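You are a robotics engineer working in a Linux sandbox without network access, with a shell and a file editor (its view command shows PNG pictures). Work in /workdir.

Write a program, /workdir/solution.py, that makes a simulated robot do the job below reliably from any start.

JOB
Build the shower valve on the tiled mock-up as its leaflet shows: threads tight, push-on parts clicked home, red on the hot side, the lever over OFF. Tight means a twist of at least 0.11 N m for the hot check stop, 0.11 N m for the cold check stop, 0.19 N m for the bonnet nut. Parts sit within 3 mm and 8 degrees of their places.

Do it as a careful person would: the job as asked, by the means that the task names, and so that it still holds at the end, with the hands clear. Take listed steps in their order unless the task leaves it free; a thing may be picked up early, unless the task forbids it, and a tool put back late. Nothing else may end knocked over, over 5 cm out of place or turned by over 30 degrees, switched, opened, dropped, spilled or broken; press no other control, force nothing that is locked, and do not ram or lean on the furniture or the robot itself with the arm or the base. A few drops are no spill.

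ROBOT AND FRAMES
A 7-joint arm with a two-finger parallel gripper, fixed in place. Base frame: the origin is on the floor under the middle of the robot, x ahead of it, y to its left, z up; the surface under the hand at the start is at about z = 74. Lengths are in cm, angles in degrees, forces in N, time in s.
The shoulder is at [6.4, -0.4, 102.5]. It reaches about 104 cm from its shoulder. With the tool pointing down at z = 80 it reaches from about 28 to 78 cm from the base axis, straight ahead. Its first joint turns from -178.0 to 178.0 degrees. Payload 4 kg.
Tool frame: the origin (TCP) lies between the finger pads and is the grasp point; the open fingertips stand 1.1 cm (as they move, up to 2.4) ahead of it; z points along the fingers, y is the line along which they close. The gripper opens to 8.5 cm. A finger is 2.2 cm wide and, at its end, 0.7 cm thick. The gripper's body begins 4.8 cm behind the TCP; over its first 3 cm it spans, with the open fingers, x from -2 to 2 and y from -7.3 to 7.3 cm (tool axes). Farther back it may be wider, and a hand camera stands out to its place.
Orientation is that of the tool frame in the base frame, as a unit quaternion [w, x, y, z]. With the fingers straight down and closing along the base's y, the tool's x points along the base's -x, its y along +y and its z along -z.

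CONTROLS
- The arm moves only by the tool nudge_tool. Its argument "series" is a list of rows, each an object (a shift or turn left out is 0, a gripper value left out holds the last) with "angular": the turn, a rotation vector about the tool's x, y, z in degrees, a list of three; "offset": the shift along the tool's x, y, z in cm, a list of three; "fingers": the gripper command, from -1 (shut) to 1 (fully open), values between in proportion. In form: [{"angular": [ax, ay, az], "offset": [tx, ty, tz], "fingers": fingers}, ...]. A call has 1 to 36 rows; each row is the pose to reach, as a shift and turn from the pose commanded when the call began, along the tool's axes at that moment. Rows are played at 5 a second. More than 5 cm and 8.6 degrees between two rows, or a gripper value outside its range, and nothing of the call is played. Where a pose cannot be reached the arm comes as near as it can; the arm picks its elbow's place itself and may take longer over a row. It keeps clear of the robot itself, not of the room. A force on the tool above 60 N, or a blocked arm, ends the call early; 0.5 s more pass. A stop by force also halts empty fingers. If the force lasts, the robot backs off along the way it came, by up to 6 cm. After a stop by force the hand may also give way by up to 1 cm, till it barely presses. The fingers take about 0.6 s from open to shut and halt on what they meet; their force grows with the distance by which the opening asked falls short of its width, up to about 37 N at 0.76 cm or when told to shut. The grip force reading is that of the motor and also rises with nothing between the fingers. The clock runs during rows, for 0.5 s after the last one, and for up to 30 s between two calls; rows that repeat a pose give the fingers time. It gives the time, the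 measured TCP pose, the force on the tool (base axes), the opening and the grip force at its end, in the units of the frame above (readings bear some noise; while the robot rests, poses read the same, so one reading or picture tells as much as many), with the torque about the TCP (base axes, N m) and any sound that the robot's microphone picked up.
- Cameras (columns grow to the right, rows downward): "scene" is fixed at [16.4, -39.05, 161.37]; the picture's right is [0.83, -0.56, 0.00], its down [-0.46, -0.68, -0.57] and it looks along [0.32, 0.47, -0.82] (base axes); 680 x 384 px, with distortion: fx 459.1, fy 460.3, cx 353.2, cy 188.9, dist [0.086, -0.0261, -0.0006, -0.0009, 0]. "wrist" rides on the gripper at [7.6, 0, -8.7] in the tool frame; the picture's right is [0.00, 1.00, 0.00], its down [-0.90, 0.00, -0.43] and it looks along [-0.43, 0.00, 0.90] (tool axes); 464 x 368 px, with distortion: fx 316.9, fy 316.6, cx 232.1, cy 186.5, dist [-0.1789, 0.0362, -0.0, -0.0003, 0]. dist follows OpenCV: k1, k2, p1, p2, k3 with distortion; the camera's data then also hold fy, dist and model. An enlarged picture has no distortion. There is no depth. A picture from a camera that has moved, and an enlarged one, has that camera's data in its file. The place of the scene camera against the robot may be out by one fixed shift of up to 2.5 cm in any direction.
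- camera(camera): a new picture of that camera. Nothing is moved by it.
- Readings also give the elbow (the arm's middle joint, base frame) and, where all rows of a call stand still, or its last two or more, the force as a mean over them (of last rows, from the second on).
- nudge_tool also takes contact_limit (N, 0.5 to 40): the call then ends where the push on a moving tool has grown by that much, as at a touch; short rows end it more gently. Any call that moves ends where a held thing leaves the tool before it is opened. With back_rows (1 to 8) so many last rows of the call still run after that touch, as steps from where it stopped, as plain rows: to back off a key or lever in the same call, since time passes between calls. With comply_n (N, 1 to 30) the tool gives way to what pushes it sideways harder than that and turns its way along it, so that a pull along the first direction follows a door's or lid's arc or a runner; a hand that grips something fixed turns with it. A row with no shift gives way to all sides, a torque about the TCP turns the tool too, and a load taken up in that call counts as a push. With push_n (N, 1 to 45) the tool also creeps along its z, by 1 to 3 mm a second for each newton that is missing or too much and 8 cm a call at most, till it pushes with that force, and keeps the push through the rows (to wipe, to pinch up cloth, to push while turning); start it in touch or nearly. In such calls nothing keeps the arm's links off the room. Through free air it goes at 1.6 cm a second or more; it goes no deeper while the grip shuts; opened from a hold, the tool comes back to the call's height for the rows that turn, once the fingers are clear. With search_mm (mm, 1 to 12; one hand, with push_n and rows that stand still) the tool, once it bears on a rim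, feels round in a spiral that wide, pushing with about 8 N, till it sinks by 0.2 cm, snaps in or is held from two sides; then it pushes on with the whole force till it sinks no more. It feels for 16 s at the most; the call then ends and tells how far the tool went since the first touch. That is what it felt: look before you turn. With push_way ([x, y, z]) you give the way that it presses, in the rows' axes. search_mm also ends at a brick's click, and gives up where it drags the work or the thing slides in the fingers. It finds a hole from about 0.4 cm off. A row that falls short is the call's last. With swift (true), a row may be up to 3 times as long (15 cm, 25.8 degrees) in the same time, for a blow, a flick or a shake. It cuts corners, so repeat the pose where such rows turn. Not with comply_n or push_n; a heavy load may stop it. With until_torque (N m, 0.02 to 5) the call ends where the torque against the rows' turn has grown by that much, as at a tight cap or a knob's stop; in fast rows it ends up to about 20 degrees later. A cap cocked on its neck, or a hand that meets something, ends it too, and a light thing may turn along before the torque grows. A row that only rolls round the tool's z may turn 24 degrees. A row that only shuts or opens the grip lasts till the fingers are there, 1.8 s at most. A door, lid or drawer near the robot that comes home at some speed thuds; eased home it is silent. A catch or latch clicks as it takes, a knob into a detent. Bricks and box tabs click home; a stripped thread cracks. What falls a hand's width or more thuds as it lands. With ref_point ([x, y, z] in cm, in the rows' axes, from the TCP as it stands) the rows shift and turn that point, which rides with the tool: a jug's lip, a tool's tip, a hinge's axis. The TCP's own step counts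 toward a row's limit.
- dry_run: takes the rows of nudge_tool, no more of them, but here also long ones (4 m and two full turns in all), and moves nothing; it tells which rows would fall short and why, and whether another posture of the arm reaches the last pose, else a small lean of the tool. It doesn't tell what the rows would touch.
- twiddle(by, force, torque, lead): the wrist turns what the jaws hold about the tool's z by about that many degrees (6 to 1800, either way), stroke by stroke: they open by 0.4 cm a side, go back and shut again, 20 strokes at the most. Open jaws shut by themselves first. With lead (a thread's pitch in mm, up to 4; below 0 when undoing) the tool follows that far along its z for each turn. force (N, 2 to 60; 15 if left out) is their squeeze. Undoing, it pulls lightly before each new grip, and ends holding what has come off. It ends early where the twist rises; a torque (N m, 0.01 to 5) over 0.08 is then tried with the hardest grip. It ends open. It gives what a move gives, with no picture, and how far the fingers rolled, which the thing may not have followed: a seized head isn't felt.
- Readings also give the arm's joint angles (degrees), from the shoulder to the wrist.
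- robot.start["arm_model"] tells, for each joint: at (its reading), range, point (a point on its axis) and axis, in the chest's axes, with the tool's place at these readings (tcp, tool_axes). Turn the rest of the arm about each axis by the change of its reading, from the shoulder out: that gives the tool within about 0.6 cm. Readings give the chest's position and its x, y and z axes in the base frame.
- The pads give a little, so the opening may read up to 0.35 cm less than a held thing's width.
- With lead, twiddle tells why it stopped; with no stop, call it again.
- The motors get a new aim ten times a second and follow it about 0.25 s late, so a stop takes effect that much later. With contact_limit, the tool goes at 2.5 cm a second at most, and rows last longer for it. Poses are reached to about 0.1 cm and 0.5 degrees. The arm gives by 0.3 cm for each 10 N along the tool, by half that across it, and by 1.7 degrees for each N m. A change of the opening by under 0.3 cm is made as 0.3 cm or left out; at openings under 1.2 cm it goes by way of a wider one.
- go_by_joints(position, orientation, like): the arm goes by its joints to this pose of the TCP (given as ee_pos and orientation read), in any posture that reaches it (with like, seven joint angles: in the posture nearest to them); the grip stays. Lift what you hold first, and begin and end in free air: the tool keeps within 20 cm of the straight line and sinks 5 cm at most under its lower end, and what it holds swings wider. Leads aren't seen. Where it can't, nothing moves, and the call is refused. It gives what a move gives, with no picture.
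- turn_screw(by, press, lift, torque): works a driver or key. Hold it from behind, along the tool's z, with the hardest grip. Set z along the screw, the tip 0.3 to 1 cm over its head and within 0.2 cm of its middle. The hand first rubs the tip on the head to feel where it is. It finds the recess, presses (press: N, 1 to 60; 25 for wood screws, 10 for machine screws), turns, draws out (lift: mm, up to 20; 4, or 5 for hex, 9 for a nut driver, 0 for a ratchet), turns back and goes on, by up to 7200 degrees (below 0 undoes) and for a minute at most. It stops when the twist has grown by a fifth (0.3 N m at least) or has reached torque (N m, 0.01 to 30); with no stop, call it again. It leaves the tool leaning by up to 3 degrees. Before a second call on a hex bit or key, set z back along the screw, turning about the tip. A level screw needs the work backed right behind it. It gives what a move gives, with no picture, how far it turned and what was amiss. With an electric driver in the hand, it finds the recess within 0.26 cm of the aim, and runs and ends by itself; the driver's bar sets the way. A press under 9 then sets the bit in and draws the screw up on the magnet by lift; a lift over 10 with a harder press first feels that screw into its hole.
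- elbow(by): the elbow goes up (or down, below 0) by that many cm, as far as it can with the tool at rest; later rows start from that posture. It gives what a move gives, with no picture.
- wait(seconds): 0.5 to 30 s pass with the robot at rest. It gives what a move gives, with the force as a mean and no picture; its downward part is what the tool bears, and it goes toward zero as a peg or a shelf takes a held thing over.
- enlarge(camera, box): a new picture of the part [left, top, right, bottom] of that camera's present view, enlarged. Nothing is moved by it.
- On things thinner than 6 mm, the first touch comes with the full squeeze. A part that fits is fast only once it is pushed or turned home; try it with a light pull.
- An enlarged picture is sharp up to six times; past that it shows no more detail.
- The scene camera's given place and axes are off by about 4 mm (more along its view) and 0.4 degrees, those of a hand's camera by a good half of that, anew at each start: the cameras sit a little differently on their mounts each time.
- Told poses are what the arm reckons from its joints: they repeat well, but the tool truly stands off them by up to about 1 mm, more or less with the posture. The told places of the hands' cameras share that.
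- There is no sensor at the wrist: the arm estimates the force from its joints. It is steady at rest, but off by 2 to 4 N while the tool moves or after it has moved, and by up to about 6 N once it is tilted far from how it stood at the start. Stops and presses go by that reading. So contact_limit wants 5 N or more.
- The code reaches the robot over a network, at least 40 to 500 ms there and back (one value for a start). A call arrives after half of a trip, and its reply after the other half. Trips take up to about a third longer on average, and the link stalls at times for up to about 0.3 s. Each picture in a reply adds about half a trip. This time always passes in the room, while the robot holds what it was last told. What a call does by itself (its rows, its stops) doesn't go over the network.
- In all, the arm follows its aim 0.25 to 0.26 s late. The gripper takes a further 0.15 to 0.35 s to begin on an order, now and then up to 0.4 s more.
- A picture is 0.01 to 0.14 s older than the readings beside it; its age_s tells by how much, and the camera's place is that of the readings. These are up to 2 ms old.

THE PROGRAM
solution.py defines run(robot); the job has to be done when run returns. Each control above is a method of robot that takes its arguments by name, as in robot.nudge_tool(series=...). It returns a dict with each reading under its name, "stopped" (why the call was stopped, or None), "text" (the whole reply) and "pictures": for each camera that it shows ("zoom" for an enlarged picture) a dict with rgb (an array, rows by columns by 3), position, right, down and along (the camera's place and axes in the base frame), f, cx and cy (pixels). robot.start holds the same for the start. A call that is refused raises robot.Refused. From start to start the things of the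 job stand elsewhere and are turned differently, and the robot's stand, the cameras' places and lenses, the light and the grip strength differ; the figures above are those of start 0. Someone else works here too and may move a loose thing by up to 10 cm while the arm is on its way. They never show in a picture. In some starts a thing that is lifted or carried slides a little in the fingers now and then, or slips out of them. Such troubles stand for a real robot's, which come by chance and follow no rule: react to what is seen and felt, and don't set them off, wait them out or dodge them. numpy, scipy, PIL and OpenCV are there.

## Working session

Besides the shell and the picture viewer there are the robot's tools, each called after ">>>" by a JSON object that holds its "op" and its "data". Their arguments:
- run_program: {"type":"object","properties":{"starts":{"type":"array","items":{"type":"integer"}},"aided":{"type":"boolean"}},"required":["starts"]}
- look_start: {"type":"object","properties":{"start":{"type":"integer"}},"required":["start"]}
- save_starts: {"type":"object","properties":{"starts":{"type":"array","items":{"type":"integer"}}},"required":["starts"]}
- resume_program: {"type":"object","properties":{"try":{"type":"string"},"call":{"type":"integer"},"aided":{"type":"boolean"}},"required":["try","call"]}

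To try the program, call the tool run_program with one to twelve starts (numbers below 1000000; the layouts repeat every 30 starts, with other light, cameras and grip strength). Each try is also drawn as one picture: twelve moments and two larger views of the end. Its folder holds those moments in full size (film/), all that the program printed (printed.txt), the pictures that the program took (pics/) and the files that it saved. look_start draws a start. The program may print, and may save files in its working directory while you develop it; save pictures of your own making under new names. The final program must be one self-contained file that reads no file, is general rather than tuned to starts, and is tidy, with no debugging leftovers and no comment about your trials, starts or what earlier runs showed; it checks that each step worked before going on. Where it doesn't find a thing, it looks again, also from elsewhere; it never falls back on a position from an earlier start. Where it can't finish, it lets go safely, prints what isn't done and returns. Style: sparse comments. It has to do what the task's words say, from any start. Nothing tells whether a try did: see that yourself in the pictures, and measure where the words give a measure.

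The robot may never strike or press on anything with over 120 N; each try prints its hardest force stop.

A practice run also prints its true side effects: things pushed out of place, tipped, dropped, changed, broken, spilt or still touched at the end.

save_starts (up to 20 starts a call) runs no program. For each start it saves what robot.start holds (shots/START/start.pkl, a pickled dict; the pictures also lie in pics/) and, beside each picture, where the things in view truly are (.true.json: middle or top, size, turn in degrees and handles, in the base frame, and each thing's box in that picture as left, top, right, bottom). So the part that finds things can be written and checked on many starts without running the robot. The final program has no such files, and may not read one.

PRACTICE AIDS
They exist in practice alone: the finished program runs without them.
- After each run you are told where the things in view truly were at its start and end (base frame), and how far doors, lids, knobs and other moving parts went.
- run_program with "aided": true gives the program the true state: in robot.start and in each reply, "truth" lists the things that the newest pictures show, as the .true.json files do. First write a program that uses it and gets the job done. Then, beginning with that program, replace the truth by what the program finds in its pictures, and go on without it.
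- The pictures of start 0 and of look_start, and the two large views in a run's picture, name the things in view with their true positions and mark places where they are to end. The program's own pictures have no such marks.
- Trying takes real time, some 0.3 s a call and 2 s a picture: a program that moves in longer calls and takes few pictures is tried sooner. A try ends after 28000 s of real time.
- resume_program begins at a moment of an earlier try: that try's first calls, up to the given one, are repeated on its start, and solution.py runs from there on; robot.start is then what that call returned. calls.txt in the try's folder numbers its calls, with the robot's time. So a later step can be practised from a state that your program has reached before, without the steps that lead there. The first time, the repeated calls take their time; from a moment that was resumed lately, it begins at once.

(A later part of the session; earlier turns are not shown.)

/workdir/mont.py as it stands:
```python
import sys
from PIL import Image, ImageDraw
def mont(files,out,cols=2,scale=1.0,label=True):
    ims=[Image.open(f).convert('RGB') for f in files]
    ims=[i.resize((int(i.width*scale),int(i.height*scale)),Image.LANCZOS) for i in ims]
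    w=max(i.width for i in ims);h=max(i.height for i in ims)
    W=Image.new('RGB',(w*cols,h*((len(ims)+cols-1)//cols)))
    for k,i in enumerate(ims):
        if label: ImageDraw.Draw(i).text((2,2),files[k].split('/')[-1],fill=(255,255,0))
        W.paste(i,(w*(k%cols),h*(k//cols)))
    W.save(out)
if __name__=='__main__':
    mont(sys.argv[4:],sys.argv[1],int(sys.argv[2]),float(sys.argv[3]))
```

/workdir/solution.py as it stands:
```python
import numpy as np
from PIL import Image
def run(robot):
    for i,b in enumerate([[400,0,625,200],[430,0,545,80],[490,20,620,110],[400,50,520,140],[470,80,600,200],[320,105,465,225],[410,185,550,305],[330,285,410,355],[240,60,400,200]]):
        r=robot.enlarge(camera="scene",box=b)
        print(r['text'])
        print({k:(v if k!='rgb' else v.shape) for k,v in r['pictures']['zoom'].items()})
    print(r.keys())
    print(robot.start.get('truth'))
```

View /workdir/pics/m.png

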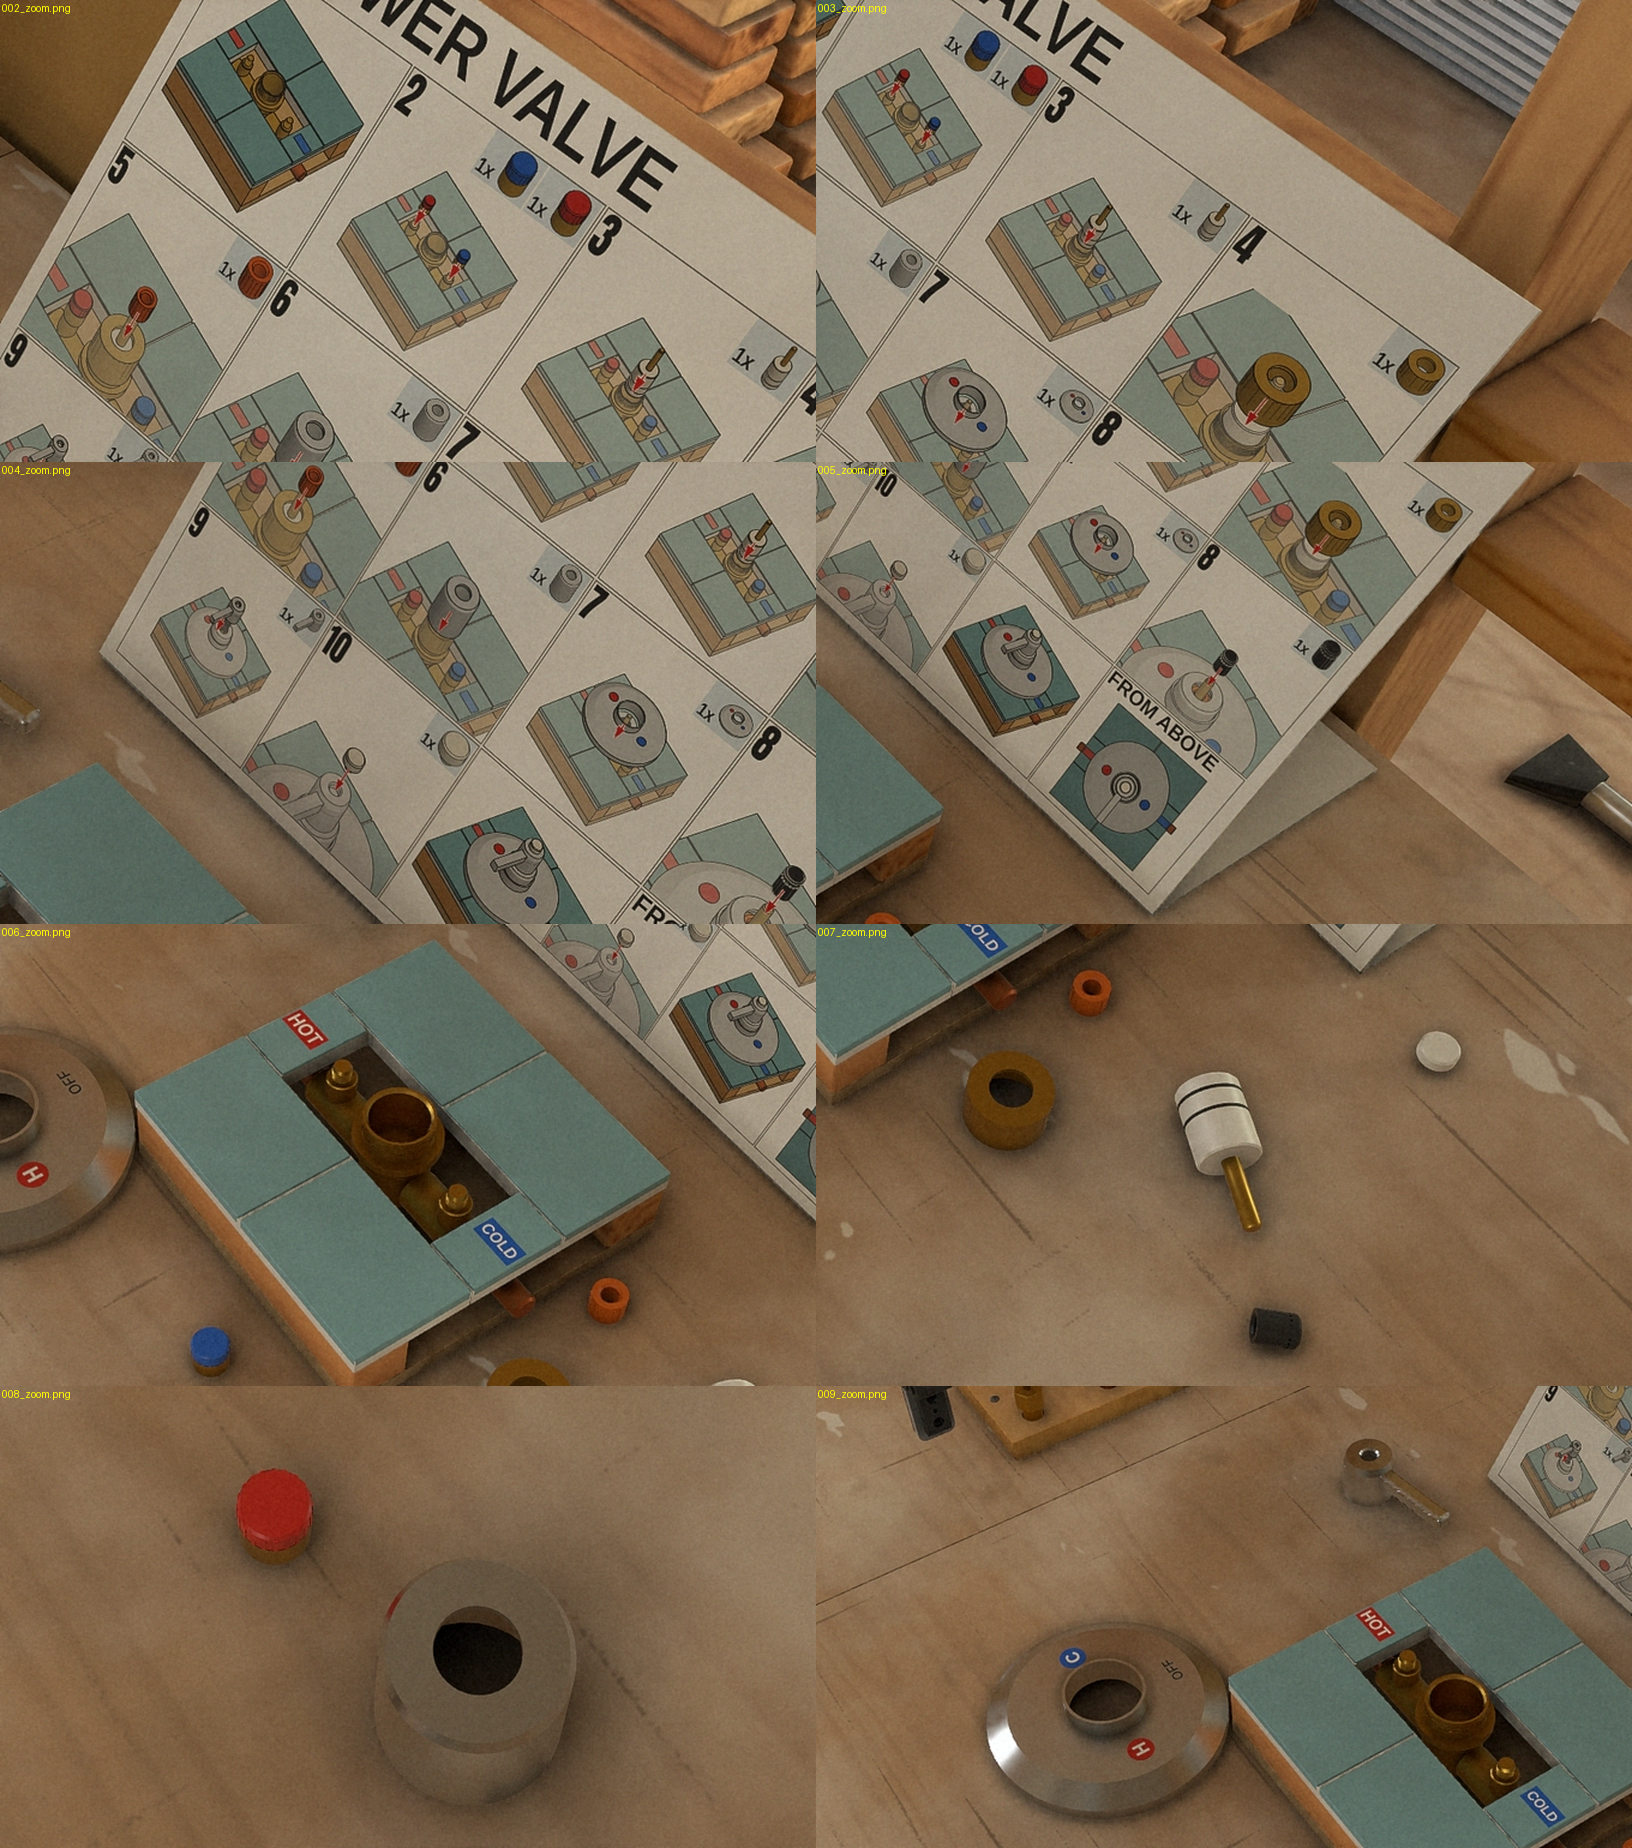

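```bash
cd /workdir; python3 -c "
import json,pickle,collections
T=collections.defaultdict(dict)
for s in range(20):
    for c in ('scene','wrist'):
        for t in json.load(open(f'shots/{s}/pics/000_{c}.true.json'))['things']:
            T[t['name']][s]=t
for n in T:
    print(n, len(T[n]), set(tuple(t['size']) for t in T[n].values()), set(k for t in T[n].values() for k in t))
    if n in ('air fill nipple','hammer arrestor','blue riser pipe','red riser pipe') : continue
    print('   ',' | '.join(f\"{s}:{t['centre'][0]:.0f},{t['centre'][1]:.0f},{t['centre'][2]} y{t['yaw']:.0f} t{t['tilt']}\" for s,t in sorted(T[n].items())))
for s in range(20):
    d=pickle.load(open(f'shots/{s}/start.pkl','rb'))
    print(s,d['ee_pos'],d['orientation'],d['joint angles'],d['chest position'],d['pictures']['scene']['position'],d['pictures']['scene']['f'],d['pictures']['wrist']['f'],d['pictures']['wrist']['position']-d['ee_pos'],d['pictures']['wrist']['rgb'].shape)
"
```

```text
scald limit ring 19 {(2.1, 2.1, 1.6)} {'foot_top_z', 'centre', 'name', 'tilt', 'yaw', 'box', 'size'}
    0:65,-6,74.8 y154 t0 | 1:51,-41,74.8 y62 t0 | 2:74,-14,74.8 y-155 t0 | 3:27,-36,74.8 y121 t0 | 4:71,-8,74.8 y132 t0 | 5:52,-21,74.8 y-89 t0 | 6:16,-52,74.8 y-86 t0 | 7:34,-25,74.8 y60 t0 | 8:21,-60,74.8 y-95 t0 | 9:47,-25,74.8 y83 t0 | 10:72,-19,74.8 y35 t0 | 11:56,-31,74.8 y58 t0 | 12:74,-8,74.8 y-167 t0 | 13:54,-23,74.8 y-26 t0 | 15:69,-10,74.8 y97 t0 | 16:75,7,74.8 y-5 t0 | 17:80,-36,74.8 y117 t0 | 18:24,-58,74.8 y108 t0 | 19:57,-33,74.8 y-59 t0
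chrome sleeve 20 {(5.3, 5.3, 5.0)} {'foot_top_z', 'centre', 'name', 'tilt', 'yaw', 'box', 'size'}
    0:37,-20,76.5 y81 t0 | 1:84,-28,76.5 y-55 t0 | 2:70,-24,76.5 y113 t0 | 3:8,-57,76.5 y59 t0 | 4:54,-21,76.5 y-128 t0 | 5:45,-11,76.5 y-36 t0 | 6:40,-62,76.5 y113 t0 | 7:46,-7,76.5 y54 t0 | 8:34,-45,76.5 y-10 t0 | 9:55,-38,76.5 y166 t0 | 10:67,-26,76.5 y-173 t0 | 11:74,-46,76.5 y46 t0 | 12:62,-34,76.5 y-145 t0 | 13:53,-36,76.5 y-63 t0 | 14:73,-6,76.5 y-163 t0 | 15:48,-4,76.5 y-25 t0 | 16:74,30,76.5 y78 t0 | 17:67,-26,76.5 y95 t0 | 18:31,-62,76.5 y174 t0 | 19:73,-6,76.5 y-23 t0
shower trim plate 20 {(17.0, 17.0, 3.3)} {'foot_top_z', 'centre', 'name', 'tilt', 'yaw', 'box', 'size'}
    0:42,25,75.6 y90 t0 | 1:50,24,75.6 y-60 t0 | 2:51,22,75.6 y-173 t0 | 3:50,-21,75.6 y-39 t0 | 4:57,28,75.6 y43 t0 | 5:46,19,75.6 y108 t0 | 6:58,-17,75.6 y70 t0 | 7:43,26,75.6 y-109 t0 | 8:62,-11,75.6 y-100 t0 | 9:52,18,75.6 y31 t0 | 10:57,25,75.6 y-145 t0 | 11:46,18,75.6 y-177 t0 | 12:56,28,75.6 y-117 t0 | 13:50,25,75.6 y-78 t0 | 14:61,34,75.6 y-175 t0 | 15:62,28,75.6 y53 t0 | 16:47,56,75.6 y-94 t0 | 17:39,19,75.6 y-91 t0 | 18:55,-12,75.6 y-100 t0 | 19:43,35,75.6 y-160 t0
hot check stop 20 {(2.1, 2.1, 2.0)} {'foot_top_z', 'centre', 'name', 'tilt', 'yaw', 'box', 'size'}
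    0:35,-13,75.0 y112 t0 | 1:58,-22,75.0 y-113 t0 | 2:45,-21,75.0 y120 t0 | 3:23,-68,75.0 y13 t0 | 4:47,-18,75.0 y144 t0 | 5:60,-21,75.0 y-118 t0 | 6:24,-68,75.0 y166 t0 | 7:72,-25,75.0 y-121 t0 | 8:36,-72,75.0 y-34 t0 | 9:74,-13,75.0 y95 t0 | 10:44,-16,75.0 y-143 t0 | 11:57,-51,75.0 y3 t0 | 12:53,-26,75.0 y-96 t0 | 13:68,11,75.0 y-75 t0 | 14:54,-9,75.0 y-176 t0 | 15:75,-29,75.0 y25 t0 | 16:45,26,75.0 y-56 t0 | 17:65,-9,75.0 y-144 t0 | 18:25,-49,75.0 y63 t0 | 19:66,-10,75.0 y107 t0
cold check stop 20 {(2.1, 2.1, 2.0)} {'foot_top_z', 'centre', 'name', 'tilt', 'yaw', 'box', 'size'}
    0:44,4,75.0 y-56 t0 | 1:43,-40,75.0 y79 t0 | 2:68,-11,75.0 y155 t0 | 3:35,-64,75.0 y131 t0 | 4:66,-13,75.0 y12 t0 | 5:56,-39,75.0 y-16 t0 | 6:30,-52,75.0 y44 t0 | 7:73,-18,75.0 y165 t0 | 8:28,-61,75.0 y-88 t0 | 9:78,-31,75.0 y119 t0 | 10:73,-39,75.0 y55 t0 | 11:42,-17,75.0 y-151 t0 | 12:74,-20,75.0 y-42 t0 | 13:49,-17,75.0 y80 t0 | 14:72,-16,75.0 y-43 t0 | 15:67,-35,75.0 y164 t0 | 16:55,14,75.0 y-10 t0 | 17:46,-17,75.0 y81 t0 | 18:12,-54,75.0 y-15 t0 | 19:58,-19,75.0 y39 t0
mixer cartridge 20 {(3.5, 3.5, 8.5)} {'foot_top_z', 'centre', 'name', 'tilt', 'yaw', 'box', 'size'}
    0:64,-18,75.7 y-116 t90 | 1:65,-32,75.7 y-125 t90 | 2:58,-21,75.7 y157 t90 | 3:31,-80,75.7 y-171 t90 | 4:53,-11,75.7 y-175 t90 | 5:82,-20,75.7 y-105 t90 | 6:30,-29,75.7 y-27 t90 | 7:61,-24,75.7 y26 t90 | 8:40,-54,75.7 y45 t90 | 9:34,-9,75.7 y-152 t90 | 10:47,-1,75.7 y-78 t90 | 11:75,-3,75.7 y75 t90 | 12:56,-16,75.7 y174 t90 | 13:74,-26,75.7 y52 t90 | 14:58,-17,75.7 y-16 t90 | 15:61,-17,75.7 y-33 t90 | 16:70,-10,75.7 y-25 t90 | 17:52,-28,75.7 y-80 t90 | 18:33,-83,75.7 y-171 t90 | 19:64,-26,75.7 y88 t90
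bonnet nut 20 {(4.7, 4.7, 2.7)} {'foot_top_z', 'centre', 'name', 'tilt', 'yaw', 'box', 'size'}
    0:57,-9,75.3 y31 t0 | 1:62,-44,75.3 y40 t0 | 2:47,2,75.3 y-106 t0 | 3:21,-60,75.3 y-91 t0 | 4:63,-28,75.3 y147 t0 | 5:71,-19,75.3 y-153 t0 | 6:17,-43,75.3 y53 t0 | 7:48,-36,75.3 y-100 t0 | 8:24,-40,75.3 y-9 t0 | 9:63,-27,75.3 y76 t0 | 10:57,-17,75.3 y-157 t0 | 11:49,-33,75.3 y-174 t0 | 12:81,-20,75.3 y85 t0 | 13:74,-9,75.3 y12 t0 | 14:54,-33,75.3 y-132 t0 | 15:35,-16,75.3 y-173 t0 | 16:35,10,75.3 y122 t0 | 17:41,0,75.3 y142 t0 | 18:37,-28,75.3 y149 t0 | 19:72,-16,75.3 y-92 t0
handle spline 19 {(1.8, 1.8, 2.2)} {'foot_top_z', 'centre', 'name', 'tilt', 'yaw', 'box', 'size'}
    0:60,-26,74.9 y137 t90 | 1:51,-25,74.9 y107 t90 | 2:53,-10,74.9 y-148 t90 | 4:47,-3,74.9 y174 t90 | 5:84,-32,74.9 y-146 t90 | 6:22,-38,74.9 y-177 t90 | 7:51,-30,74.9 y111 t90 | 8:53,-56,74.9 y116 t90 | 9:68,-36,74.9 y14 t90 | 10:52,-24,74.9 y111 t90 | 11:67,-29,74.9 y97 t90 | 12:45,-11,74.9 y-30 t90 | 13:48,-27,74.9 y-28 t90 | 14:76,-25,74.9 y-111 t90 | 15:72,-15,74.9 y-144 t90 | 16:62,9,74.9 y73 t90 | 17:59,-22,74.9 y-119 t90 | 18:28,-39,74.9 y88 t90 | 19:36,0,74.9 y133 t90
shower lever 20 {(4.0, 10.5, 3.6)} {'foot_top_z', 'centre', 'name', 'tilt', 'yaw', 'box', 'size'}
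    0:71,30,75.8 y8 t0 | 1:77,29,75.8 y-133 t0 | 2:83,33,75.8 y-155 t0 | 3:64,-34,75.8 y119 t0 | 4:78,26,75.8 y-134 t0 | 5:72,20,75.8 y-166 t0 | 6:82,-19,75.8 y79 t0 | 7:68,21,75.8 y18 t0 | 8:73,-30,75.8 y-70 t0 | 9:82,26,75.8 y-48 t0 | 10:82,30,75.8 y143 t0 | 11:87,21,75.8 y100 t0 | 12:75,30,75.8 y-180 t0 | 13:69,29,75.8 y179 t0 | 14:44,17,75.8 y-100 t0 | 15:84,28,75.8 y152 t0 | 16:64,52,75.8 y132 t0 | 17:61,27,75.8 y166 t0 | 18:84,-35,75.8 y33 t0 | 19:66,38,75.8 y123 t0
index cap 20 {(2.2, 2.2, 1.5)} {'foot_top_z', 'centre', 'name', 'tilt', 'yaw', 'box', 'size'}
    0:79,-19,74.7 y144 t0 | 1:36,-11,74.7 y112 t0 | 2:79,-36,74.7 y137 t0 | 3:28,-41,74.7 y-145 t0 | 4:46,-23,74.7 y85 t0 | 5:53,-33,74.7 y-99 t0 | 6:32,-48,74.7 y-92 t0 | 7:57,-17,74.7 y179 t0 | 8:36,-63,74.7 y-167 t0 | 9:36,-37,74.7 y16 t0 | 10:66,-33,74.7 y-20 t0 | 11:55,-23,74.7 y-18 t0 | 12:47,-20,74.7 y-9 t0 | 13:78,-36,74.7 y-35 t0 | 14:40,-5,74.7 y19 t0 | 15:50,-11,74.7 y-149 t0 | 16:56,-0,74.7 y29 t0 | 17:66,-15,74.7 y6 t0 | 18:18,-63,74.7 y-93 t0 | 19:58,-10,74.7 y-156 t0
air fill nipple 5 {(2.5, 2.2, 6.9)} {'foot_top_z', 'centre', 'name', 'tilt', 'yaw', 'box', 'size'}
hammer arrestor 5 {(2.6, 2.6, 9.8)} {'foot_top_z', 'centre', 'name', 'tilt', 'yaw', 'box', 'size'}
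blue riser pipe 5 {(1.6, 1.6, 7.2)} {'foot_top_z', 'centre', 'name', 'tilt', 'yaw', 'box', 'size'}
test gauge 4 {(5.2, 2.2, 9.2)} {'foot_top_z', 'centre', 'name', 'tilt', 'yaw', 'box', 'size'}
    0:66,54,78.6 y-90 t0 | 3:82,-19,78.6 y-135 t0 | 7:66,44,78.6 y-90 t0 | 10:66,44,78.6 y-90 t0
red riser pipe 3 {(1.6, 1.6, 7.2)} {'foot_top_z', 'centre', 'name', 'tilt', 'yaw', 'box', 'size'}
shower valve leaflet 2 {(42.0, 19.3, 26.5)} {'foot_top_z', 'centre', 'name', 'tilt', 'yaw', 'box', 'size'}
    1:83,-0,87.3 y-86 t0 | 6:71,-56,87.3 y-136 t0
blue pex stub 1 {(11.7, 3.4, 2.0)} {'foot_top_z', 'centre', 'name', 'tilt', 'yaw', 'size'}
    4:32,-65,88.8 y-175 t11
white riser pipe 1 {(1.6, 1.6, 7.2)} {'foot_top_z', 'centre', 'name', 'tilt', 'yaw', 'box', 'size'}
    7:66,51,77.6 y-90 t0
0 [36.23, 31.55, 102.74] [0.0, 0.0, 1.0, 0.0] [45.2, 18.8, -1.2, 87.2, 0.4, 74.0, 133.5] [-0.0, -0.01, 102.48] [ 16.4  -39.05 161.37] 459.1 316.9 [-7.48 -0.05  8.76] (368, 464, 3)
1 [50.27, -6.51, 104.07] [0.0, 0.001, 1.0, 0.001] [13.4, 20.9, 31.9, 84.3, -11.2, 78.0, -160.9] [-0.01, -0.01, 102.48] [ 29.15 -75.15 150.37] 440.5 316.9 [-7.59  0.07  8.76] (368, 464, 3)
2 [38.5, -25.16, 111.62] [0.0, 0.001, 1.0, 0.0] [-15.7, 13.8, 29.9, 79.1, -6.8, 88.8, -135.1] [-0.02, 0.0, 102.48] [ 18.63  75.77 189.38] 514.3 316.9 [-7.51  0.03  8.72] (368, 464, 3)
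3 [47.45, -26.59, 103.73] [0.001, 0.0, 1.0, -0.001] [-13.5, 27.2, 31.9, 75.6, -14.2, 80.9, -135.3] [0.0, -0.01, 102.47] [ 28.06  35.98 144.72] 509.2 316.9 [-7.56 -0.08  8.75] (368, 464, 3)
4 [46.23, -28.54, 106.45] [0.0, 0.0, 1.0, 0.0] [-17.9, 26.6, 29.8, 71.1, -12.9, 85.5, -134.0] [-0.0, -0.01, 102.48] [  9.73  58.55 187.15] 514.3 316.9 [-7.57 -0.12  8.75] (368, 464, 3)
5 [46.78, -27.67, 104.37] [0.0, 0.0, 1.0, 0.0] [-15.7, 27.1, 30.8, 74.5, -13.6, 82.0, -134.4] [0.0, -0.01, 102.48] [ 18.16  64.03 136.1 ] 417.9 316.9 [-7.57  0.1   8.72] (368, 464, 3)
6 [44.33, -31.42, 106.76] [0.0, 0.0, 1.0, 0.0] [-29.2, 25.9, 17.4, 69.7, -7.5, 85.5, -134.5] [0.0, -0.01, 102.47] [-20.27 -29.71 160.56] 427.0 316.9 [-7.49  0.02  8.78] (368, 464, 3)
7 [47.16, 27.07, 106.77] [0.001, 0.0, 1.0, 0.001] [22.4, 26.5, -18.4, 69.5, 8.1, 85.1, 140.4] [0.01, 0.02, 102.49] [  22.04 -104.61  150.69] 514.3 316.9 [-7.64  0.03  8.76] (368, 464, 3)
8 [29.9, -34.91, 109.19] [-0.001, -0.001, 1.0, 0.0] [-52.5, 15.1, 4.4, 80.2, -1.1, 84.8, -123.0] [-0.0, 0.01, 102.47] [-58.13 -39.87 166.01] 514.3 316.9 [-7.57  0.07  8.76] (368, 464, 3)
9 [40.69, -28.95, 102.07] [0.0, 0.001, 1.0, 0.0] [-31.5, 20.8, 12.3, 85.7, -4.5, 73.9, -135.8] [0.01, 0.01, 102.46] [ 11.02  10.77 207.5 ] 514.3 316.9 [-7.58 -0.04  8.74] (368, 464, 3)
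10 [34.92, 29.93, 103.18] [0.0, 0.001, 1.0, 0.0] [43.5, 15.9, -3.1, 90.5, 0.9, 73.7, 133.3] [0.01, -0.01, 102.49] [  0.37 -77.12 170.61] 514.3 316.9 [-7.65  0.07  8.74] (368, 464, 3)
11 [44.21, -1.72, 104.4] [0.001, 0.002, 1.0, 0.0] [121.4, -43.1, 79.7, 96.3, 42.4, 92.3, 136.6] [-0.0, -0.01, 102.48] [ 29.78 -85.88 146.92] 440.4 316.9 [-7.61  0.13  8.73] (368, 464, 3)
12 [37.08, -27.21, 111.35] [0.0, 0.0, 1.0, 0.0] [-20.4, 14.0, 28.4, 79.2, -6.6, 88.4, -131.8] [-0.01, -0.02, 102.48] [ 33.93 -67.99 139.39] 446.0 316.9 [-7.65  0.    8.74] (368, 464, 3)
13 [38.68, 24.83, 111.63] [0.0, 0.0, 1.0, 0.0] [32.5, 13.4, -6.1, 78.2, 1.4, 88.4, 141.5] [-0.01, 0.01, 102.49] [ 33.55  75.4  136.78] 433.5 316.9 [-7.49  0.06  8.76] (368, 464, 3)
14 [45.28, -7.87, 108.43] [0.0, 0.0, 1.0, 0.0] [4.0, 12.2, 19.8, 86.0, -4.2, 82.4, -164.0] [-0.0, 0.0, 102.49] [  8.34 -88.95 158.55] 514.3 316.9 [-7.64 -0.05  8.76] (368, 464, 3)
15 [44.09, 12.91, 109.51] [0.0, 0.0, 1.0, 0.0] [-25.7, 24.5, -68.2, 81.9, 22.7, 88.6, 138.9] [0.01, -0.01, 102.47] [ 10.73 -44.27 159.54] 398.5 316.9 [-7.62  0.03  8.77] (368, 464, 3)
16 [41.81, 33.35, 101.09] [0.0, 0.0, 1.0, 0.001] [41.4, 26.2, -2.2, 78.9, 1.0, 74.8, 136.4] [0.0, 0.01, 102.49] [  8.68 -25.69 164.61] 514.3 316.9 [-7.63  0.07  8.74] (368, 464, 3)
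17 [48.32, -25.54, 102.58] [0.001, 0.0, 1.0, -0.001] [-9.7, 28.5, 35.7, 76.9, -16.4, 79.7, -135.0] [0.0, 0.0, 102.49] [ -0.56  62.59 141.66] 439.9 316.9 [-7.59 -0.04  8.74] (368, 464, 3)
18 [37.44, -26.64, 100.76] [-0.001, -0.001, 1.0, 0.0] [-29.3, 16.3, 14.6, 94.8, -4.3, 69.4, -135.0] [0.01, -0.01, 102.5] [-26.76 -58.8  159.07] 477.9 316.9 [-7.55 -0.14  8.77] (368, 464, 3)
19 [43.13, -15.91, 111.2] [0.0, 0.0, 1.0, 0.0] [-4.2, 12.5, 25.0, 81.0, -5.3, 87.7, -151.0] [-0.0, -0.0, 102.49] [ 23.14 -67.18 137.31] 448.1 316.9 [-7.64  0.04  8.74] (368, 464, 3)
```

```bash
cd /workdir; mkdir -p dev; cat > dev/lib0.py <<'E'
import numpy as np, cv2, math, pickle, time
from scipy.spatial.transform import Rotation as Rot
EZ=np.array([0,0,1.0])
def unit(v):
    v=np.asarray(v,float); return v/np.linalg.norm(v)
def rot(axis,deg): return Rot.from_rotvec(unit(axis)*np.radians(deg)).as_matrix()
def down(yaw,tilt=0):
    c,s=math.cos(math.radians(yaw)),math.sin(math.radians(yaw))
    R=np.array([[c,s,0],[s,-c,0],[0,0,-1.0]])
    return R@rot([0,1,0],tilt)
def quat(R):
    q=Rot.from_matrix(R).as_quat(); return [float(q[3]),float(q[0]),float(q[1]),float(q[2])]
def mat(q): return Rot.from_quat([q[1],q[2],q[3],q[0]]).as_matrix()
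class Arm:
    def __init__(s,robot):
        s.r=robot; s.last=robot.start; s.p=np.array(robot.start['ee_pos']); s.R=mat(robot.start['orientation']); s.g=None
    def sync(s):
        s.p=np.array(s.last['ee_pos']); s.R=mat(s.last['orientation'])
    def rep(s,tag=''):
        r=s.last
        print(tag,'t',r['time_s'],'p',r['ee_pos'],'cmd',s.p.round(2),'F',r['contact_force'],'T',r['torque'],'w',r['gripper_width'],r['grip_force'],'q',r['joint angles'],'stop',r['stopped'],list(r['pictures']), {k:v for k,v in r.items() if k not in ('time_s','ee_pos','orientation','contact_force','torque','gripper_width','grip_force','joint angles','stopped','pictures','text','truth','elbow','chest position','chest axes','arm_model')})
    def move(s,p=None,R=None,g=None,step=4.5,ang=8,hold=0,**kw):
        p=s.p if p is None else np.array(p,float); R=s.R if R is None else R
        while True:
            d=s.R.T@(p-s.p); w=np.degrees(Rot.from_matrix(s.R.T@R).as_rotvec())
            n=max(1,int(np.ceil(max(np.linalg.norm(d)/step,np.linalg.norm(w)/ang))))
            m=min(n,36-hold)
            rows=[dict(offset=(d*(i+1)/n).tolist(),angular=(w*(i+1)/n).tolist()) for i in range(m)]
            if m==n: rows+= [dict(rows[-1]) for _ in range(hold)]
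            if g is not None:
                for r in rows: r['fingers']=g
            s.last=s.r.nudge_tool(series=rows,**kw)
            s.p=s.p+s.R@(d*m/n); s.R=s.R@Rot.from_rotvec(np.radians(w*m/n)).as_matrix()
            if s.last['stopped'] or 'push_n' in kw or 'comply_n' in kw: s.sync(); break
            if m==n: break
        return s.last
    def joints(s,p,R,like=None):
        kw={} if like is None else dict(like=list(like))
        s.last=s.r.go_by_joints(position=[float(x) for x in p],orientation=quat(R),**kw)
        s.p=np.array(p,float); s.R=R
    def grip(s,w):
        s.g=np.clip(w/8.5*2-1,-1,1)
        s.last=s.r.nudge_tool(series=[dict(fingers=float(s.g))])
    def cam(s):
        return s.r.camera(camera='wrist')['pictures']['wrist']
    def zoom(s,pic,P,k):
        u,v=project(pic,P); w,h=232/k,184/k
        u=np.clip(u,w,464-w); v=np.clip(v,h,368-h)
        return s.r.enlarge(camera='wrist',box=[int(u-w),int(v-h),int(u+w),int(v+h)])['pictures']['zoom']
def project(pic,P):
    d=np.asarray(P,float)-pic['position']
    z=d@pic['along']; x=d@pic['right']/z; y=d@pic['down']/z
    if 'dist' in pic:
        k1,k2,p1,p2,k3=pic['dist']; r2=x*x+y*y; k=1+k1*r2+k2*r2**2+k3*r2**3
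        x,y=x*k+2*p1*x*y+p2*(r2+2*x*x),y*k+p1*(r2+2*y*y)+2*p2*x*y
    return np.stack([pic['f']*x+pic['cx'],pic.get('fy',pic['f'])*y+pic['cy']],-1)
def ray(pic,uv):
    uv=np.asarray(uv,float)
    K=np.array([[pic['f'],0,pic['cx']],[0,pic.get('fy',pic['f']),pic['cy']],[0,0,1]])
    xy=cv2.undistortPoints(uv.reshape(-1,1,2),K,np.array(pic.get('dist',np.zeros(5)),float)).reshape(uv.shape)
    return xy[...,:1]*pic['right']+xy[...,1:]*pic['down']+pic['along']
def onplane(pic,uv,z):
    d=ray(pic,uv); return pic['position']+d*((z-pic['position'][2])/d[...,2:])
E
cat > dev/e1.py <<'E'
def run(robot):
    a=Arm(robot)
    T={t['name']:t for t in robot.start['truth']}
    B=onplane(robot.start['pictures']['scene'],[391,155],80)
    print(B)
    a.move([45,10,103],down(90),ang=8); a.rep(); print(a.last['text'])
    a.move([B[0],B[1],95]); a.rep()
    log=[]
    for yaw,tilt,h in [(90,0,14),(90,25,14),(0,0,14),(-90,0,14),(-150,0,14),(-150,-15,10)]:
        R=down(yaw,tilt)
        # camera axis through B
        al=R@np.array([-.43,0,.9]); cp=B-al*(h+10)
        if yaw==0: a.move(R=down(45))
        a.move(cp-R@np.array([7.6,0,-8.7]),R); a.rep()
        pic=a.cam(); z=a.zoom(pic,B,2.2); z2=a.zoom(pic,B,5)
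        log.append((a.last['ee_pos'],a.last['orientation'],pic,z,z2))
    pickle.dump(log,open('log.pkl','wb'))
E
cat dev/lib0.py dev/e1.py > solution.py
```

```text
(no output)
```

>>> {"op": "run_program", "data": {"starts": [0], "aided": true}}

```text
start 0: the program ran to its end; ended at 24 s after 27 calls; force stops 0; side effects: none; picture: runs/003_start0/film.png
truly, at the start (base frame, cm): scald limit ring middle [65.2, -5.6, 74.8], turned 154.0 degrees; chrome sleeve middle [36.8, -20.5, 76.5], turned 81.0 degrees; shower trim plate middle [42.2, 24.6, 75.6], turned 90.0 degrees; hot check stop middle [35.2, -13.2, 75.0], turned 112.0 degrees; cold check stop middle [44.5, 4.1, 75.0], turned -56.0 degrees; mixer cartridge middle [64.1, -17.9, 75.7], turned -116.0 degrees; bonnet nut middle [56.7, -8.6, 75.3], turned 31.0 degrees; handle spline middle [59.8, -26.3, 74.9], turned 137.0 degrees; shower lever middle [71.3, 30.3, 75.8], turned 8.0 degrees; index cap middle [78.6, -19.4, 74.7], turned 144.0 degrees; air fill nipple middle [52.0, 54.2, 77.4], turned -90.0 degrees; hammer arrestor middle [59.0, 54.2, 78.9], turned -90.0 degrees; blue riser pipe middle [52.0, 60.8, 77.6], turned -90.0 degrees; test gauge middle [66.0, 54.2, 78.6], turned -90.0 degrees; red riser pipe middle [59.0, 60.8, 77.6], turned -90.0 degrees
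truly, at the end (base frame, cm): scald limit ring middle [65.2, -5.6, 74.8], turned 154.0 degrees; chrome sleeve middle [36.8, -20.5, 76.5], turned 81.0 degrees; shower trim plate middle [42.2, 24.6, 75.6], turned 90.0 degrees; hot check stop middle [35.2, -13.2, 75.0], turned 112.0 degrees; cold check stop middle [44.5, 4.1, 75.0], turned -56.0 degrees; mixer cartridge middle [64.1, -17.9, 75.7], turned -116.0 degrees; bonnet nut middle [56.7, -8.6, 75.3], turned 31.0 degrees; handle spline middle [59.8, -26.3, 74.9], turned 137.0 degrees; shower lever middle [71.3, 30.3, 75.8], turned 8.0 degrees; index cap middle [78.6, -19.4, 74.7], turned 144.0 degrees; shower valve leaflet middle [88.9, 8.0, 87.3], turned -90.0 degrees
[60.41567993 10.51481901 80.        ]
 t 3.0 p [44.99, 10.03, 102.97] cmd [ 45.  10. 103.] F [-1.6, 0.6, -1.3] T [-0.21, -0.19, -0.02] w 8.51 0.2 q [31.4, 14.2, 22.0, 93.9, -5.5, 72.9, 81.6] stop None [] {"joints allow a turn about the tool's z of": [310.0, -100.0]}
time_s: 3.0
ee_pos: [44.99, 10.03, 102.97]
orientation: [0.001, 0.707, 0.707, 0.001]
contact_force: [-1.6, 0.6, -1.3]
torque: [-0.21, -0.19, -0.02]
gripper_width: 8.51
grip_force: 0.2
joint angles: [31.4, 14.2, 22.0, 93.9, -5.5, 72.9, 81.6]
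elbow: [15.31, 5.0, 143.21]
joints allow a turn about the tool's z of: [310.0, -100.0]
chest position: [-0.0, -0.01, 102.48]
chest axes: [[1.0, 0.0, 0.0], [0.0, 1.0, 0.0], [0.0, 0.0, 1.0]]
 t 5.3 p [60.43, 10.56, 95.06] cmd [60.42 10.51 95.  ] F [-0.4, -0.4, -2.3] T [-0.14, 0.09, -0.02] w 8.51 0.0 q [21.9, 38.1, 20.7, 71.4, -13.3, 72.8, 88.8] stop None [] {"joints allow a turn about the tool's z of": [290.0, -130.0]}
 t 6.9 p [60.43, 13.29, 92.9] cmd [60.42 13.23 92.9 ] F [-0.5, -0.9, -0.9] T [-0.04, 0.04, -0.16] w 8.51 0.0 q [24.2, 39.8, 20.0, 72.2, -13.5, 70.2, 86.1] stop None [] {"joints allow a turn about the tool's z of": [290.0, -130.0]}
 t 9.3 p [60.45, 7.52, 92.9] cmd [60.42  7.53 92.84] F [-0.5, -2.6, -1.9] T [0.35, 0.03, -0.15] w 8.51 0.1 q [-1.3, 39.4, 8.5, 77.3, -32.1, 70.8, 110.9] stop None [] {"joints allow a turn about the tool's z of": [310.0, -130.0]}
 t 14.2 p [63.2, 10.56, 92.91] cmd [63.14 10.51 92.9 ] F [-1.5, -1.0, -0.9] T [0.02, -0.1, -0.16] w 8.51 0.0 q [29.3, 45.9, 40.1, 66.9, -28.5, 76.6, 8.3] stop None [] {"joints allow a turn about the tool's z of": [200.0, -210.0]}
 t 18.1 p [60.47, 7.78, 92.9] cmd [60.42  7.79 92.9 ] F [-1.3, 1.5, -1.3] T [-0.51, -0.1, 0.06] w 8.51 0.1 q [37.7, 48.5, 61.4, 75.4, -42.0, 79.9, -68.0] stop None [] {"joints allow a turn about the tool's z of": [120.0, -310.0]}
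 t 21.2 p [58.05, 9.11, 92.89] cmd [58.06  9.15 92.9 ] F [0.4, -1.7, -1.5] T [0.09, 0.11, -0.1] w 8.51 0.0 q [45.4, 52.2, 74.5, 80.7, -49.9, 83.9, -122.4] stop None [] {"joints allow a turn about the tool's z of": [60.0, -360.0]}
 t 23.1 p [57.53, 8.89, 88.77] cmd [57.49  8.83 88.72] F [-1.6, -1.2, -1.4] T [0.1, -0.2, 0.01] w 8.51 0.1 q [48.3, 47.4, 72.2, 102.3, -64.5, 64.0, -104.5] stop None [] {"joints allow a turn about the tool's z of": [70.0, -360.0]}
```

```bash
cd /workdir; ls runs/003_start0 runs/003_start0/pics | tr '\n' ' '; P=runs/003_start0/pics; python3 mont.py pics/m.png 3 1.3 $(ls $P/*.png | grep -v 000_ | sed -n '1,6p;13,18p')
```

```text
runs/003_start0: calls.txt film film.png log.pkl pics printed.txt solution.py  runs/003_start0/pics: 000_scene.json 000_scene.png 000_wrist.json 000_wrist.png 005_wrist.json 005_wrist.png 006_zoom.json 006_zoom.png 007_zoom.json 007_zoom.png 009_wrist.json 009_wrist.png 010_zoom.json 010_zoom.png 011_zoom.json 011_zoom.png 015_wrist.json 015_wrist.png 016_zoom.json 016_zoom.png 017_zoom.json 017_zoom.png 020_wrist.json 020_wrist.png 021_zoom.json 021_zoom.png 022_zoom.json 022_zoom.png 024_wrist.json 024_wrist.png 025_zoom.json 025_zoom.png 026_zoom.json 026_zoom.png 028_wrist.json 028_wrist.png 030_zoom.json 030_zoom.png 031_zoom.json 031_zoom.png 
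```

View /workdir/pics/m.png

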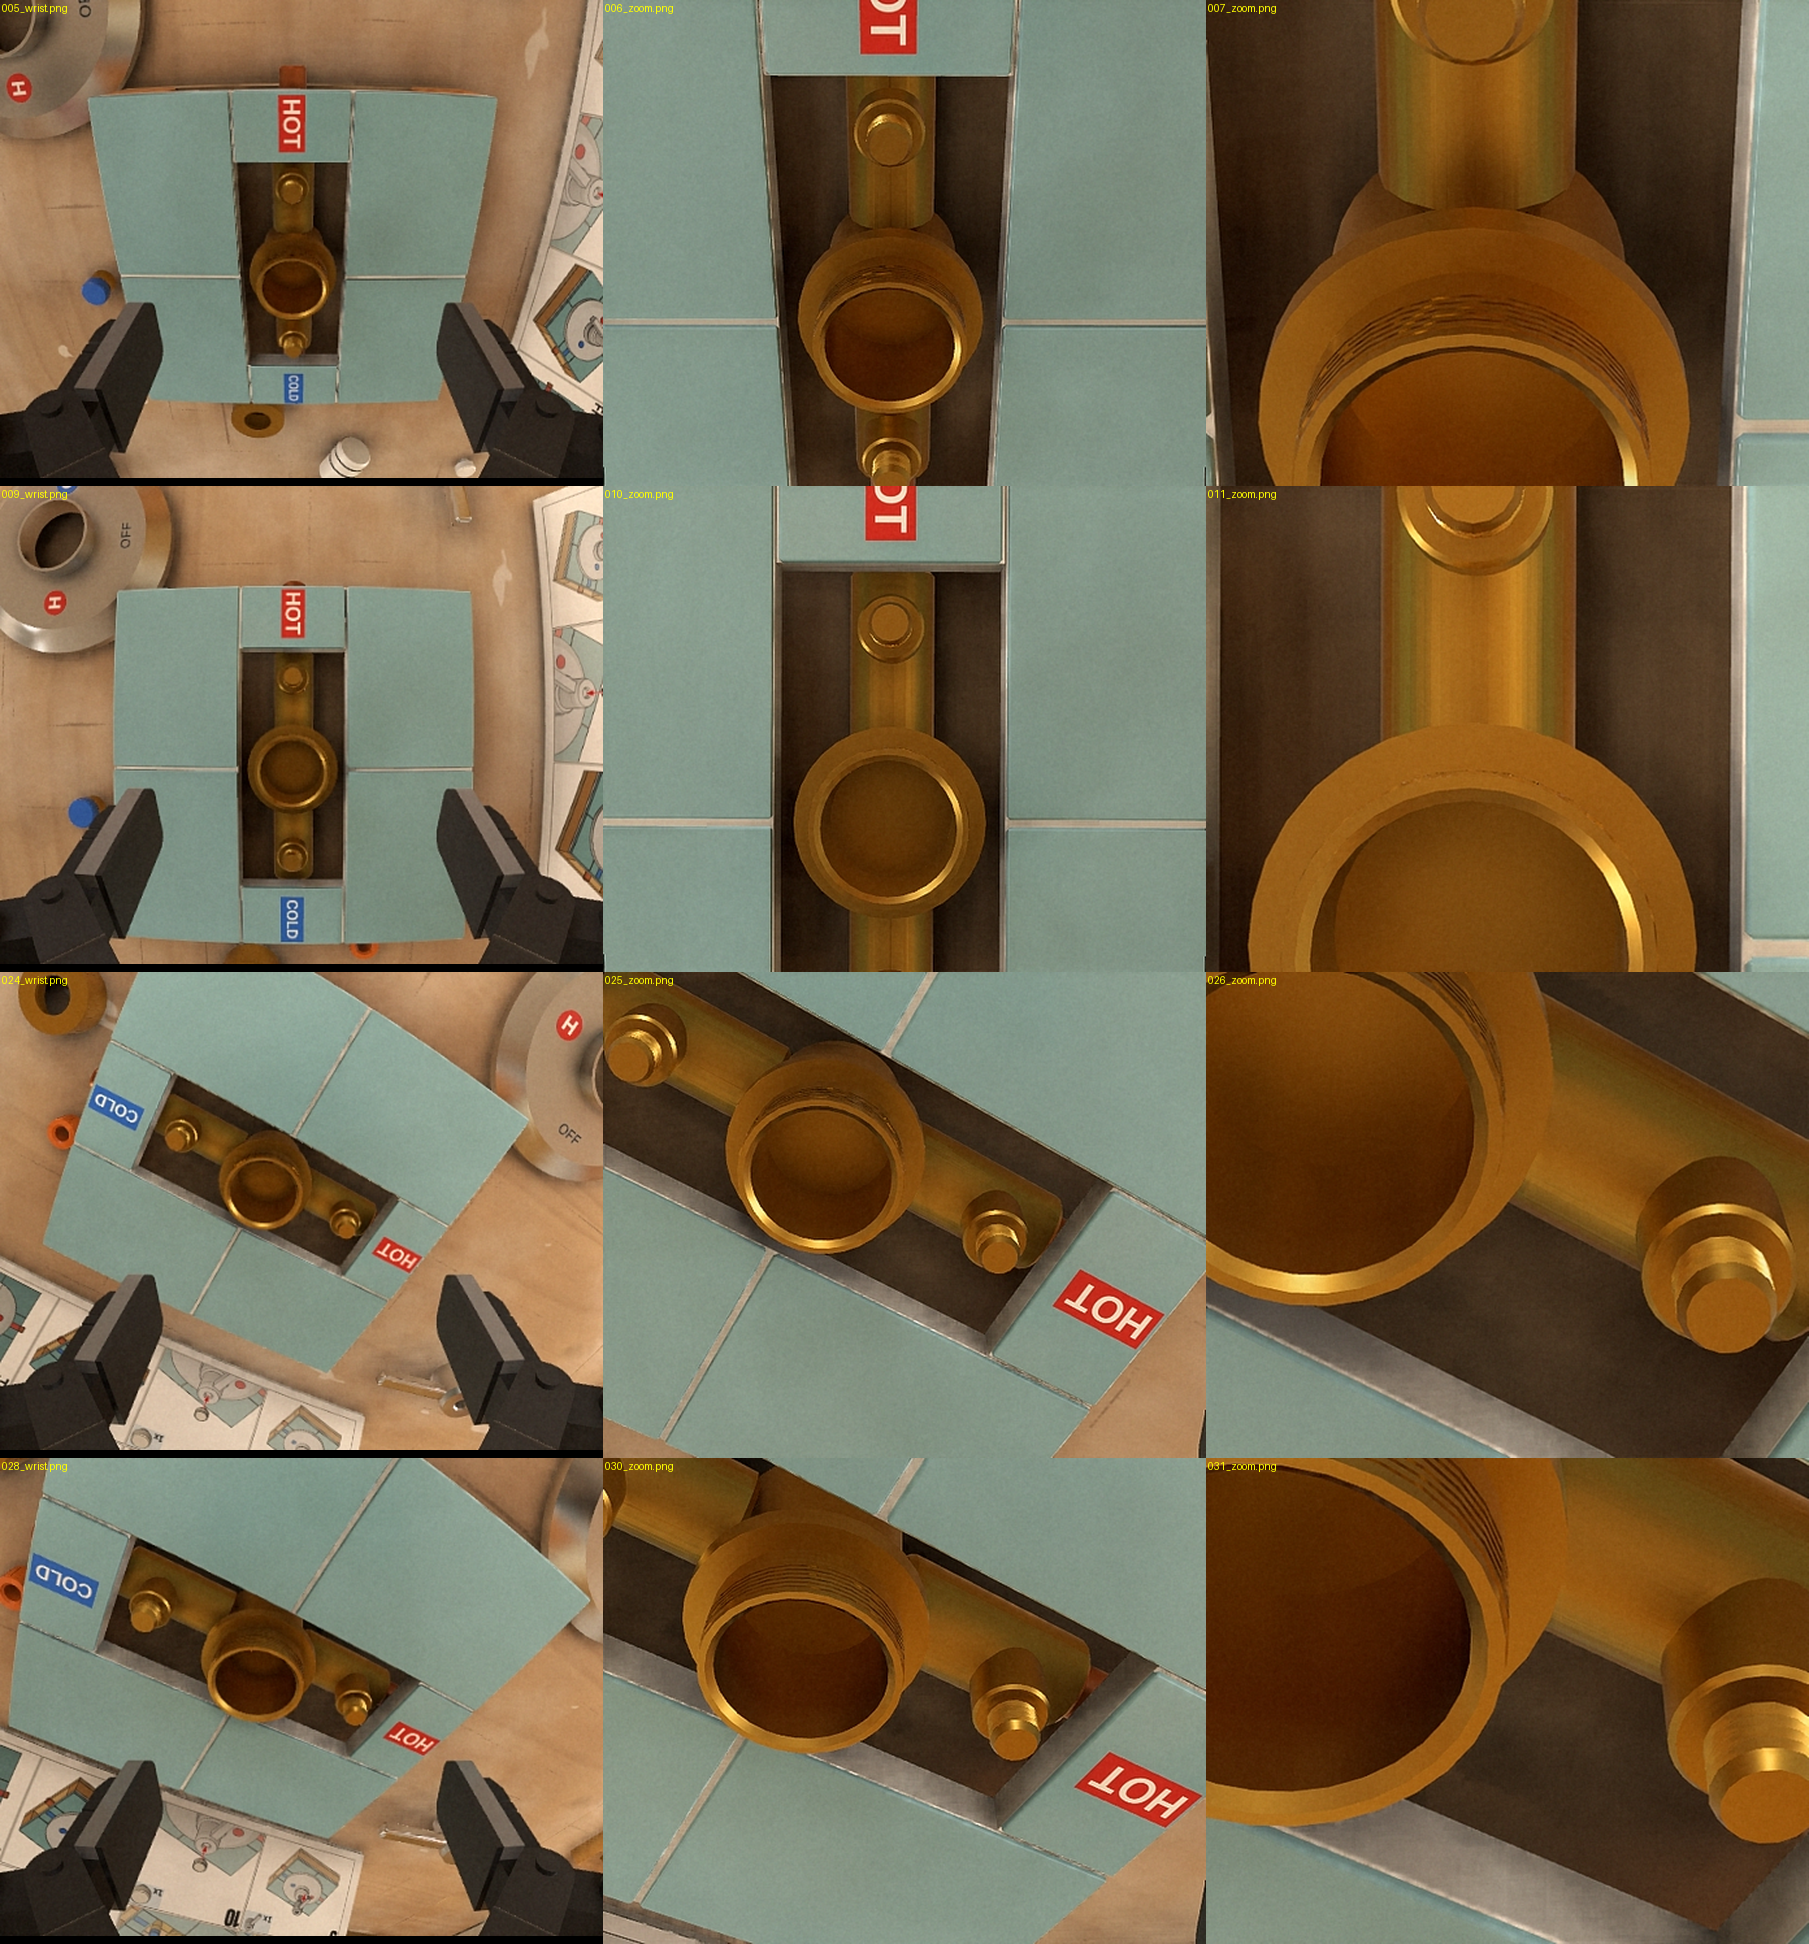

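```bash
cd /workdir; cat > dev/t1.py <<'E'
exec(open('dev/lib0.py').read())
from scipy.optimize import least_squares
from scipy.ndimage import map_coordinates, gaussian_filter
log=pickle.load(open('runs/003_start0/log.pkl','rb'))
def rect(pic,c,z,half,res):
    g=np.arange(-half,half,res)
    X,Y=np.meshgrid(g,g,indexing='ij')
    P=np.stack([c[0]-X,c[1]-Y,0*X+z],-1)
    uv=project(pic,P).astype(np.float32)
    return cv2.remap(pic['rgb'],uv[...,0],uv[...,1],cv2.INTER_CUBIC)
# triangulate a few hand-picked points (montage px /1.3)
def tri(obs):
    A=np.zeros((3,3));b=np.zeros(3)
    for pic,uv in obs:
        d=unit(ray(pic,np.array(uv)/1.3-.5)); M=np.eye(3)-np.outer(d,d); A+=M;b+=M@pic['position']
    P=np.linalg.solve(A,b); return P.round(2),[ (project(p,P)-np.array(uv)/1.3+.5).round(1) for p,uv in obs]
Z=[l[3] for l in log]
print('hot stud top',tri([(Z[0],(888-603,142)),(Z[1],(890-603,620-486)),(Z[4],(999-603,1254-972)),(Z[5],(1014-603,1740-1458))]))
print('bore top',tri([(Z[0],(889-603,345)),(Z[1],(890-603,830-486)),(Z[4],(821-603,1176-972)),(Z[5],(801-603,1668-1458))]))
print('label corner',tri([(Z[0],(916-603,53)),(Z[1],(915-603,540-486)),(Z[4],(1053-603,1305-972)),(Z[5],(1075-603,1793-1458))]))
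print('open corner',tri([(Z[0],(1010-603,75)),(Z[1],(1001-603,562-486)),(Z[4],(992-603,1353-972)),(Z[5],(1003-603,1829-1458))]))
E
python3 dev/t1.py
```

```text
hot stud top (array([60.05, 13.4 , 79.98]), [array([3., 2.]), array([2.1, 4.4]), array([3.7, 0.1]), array([ 4.8, -1.4])])
bore top (array([60.03,  7.83, 80.91]), [array([2.6, 1.6]), array([0.5, 2. ]), array([ 2.7, -1.6]), array([ 2.5, -0.1])])
label corner (array([60.74, 15.68, 79.95]), [array([2.1, 3.1]), array([2.2, 2.2]), array([3.3, 1.6]), array([ 3.3, -3. ])])
open corner (array([63.1 , 15.11, 79.67]), [array([1.3, 1.2]), array([1.6, 2.7]), array([2.8, 0.1]), array([ 1.7, -0.7])])
```

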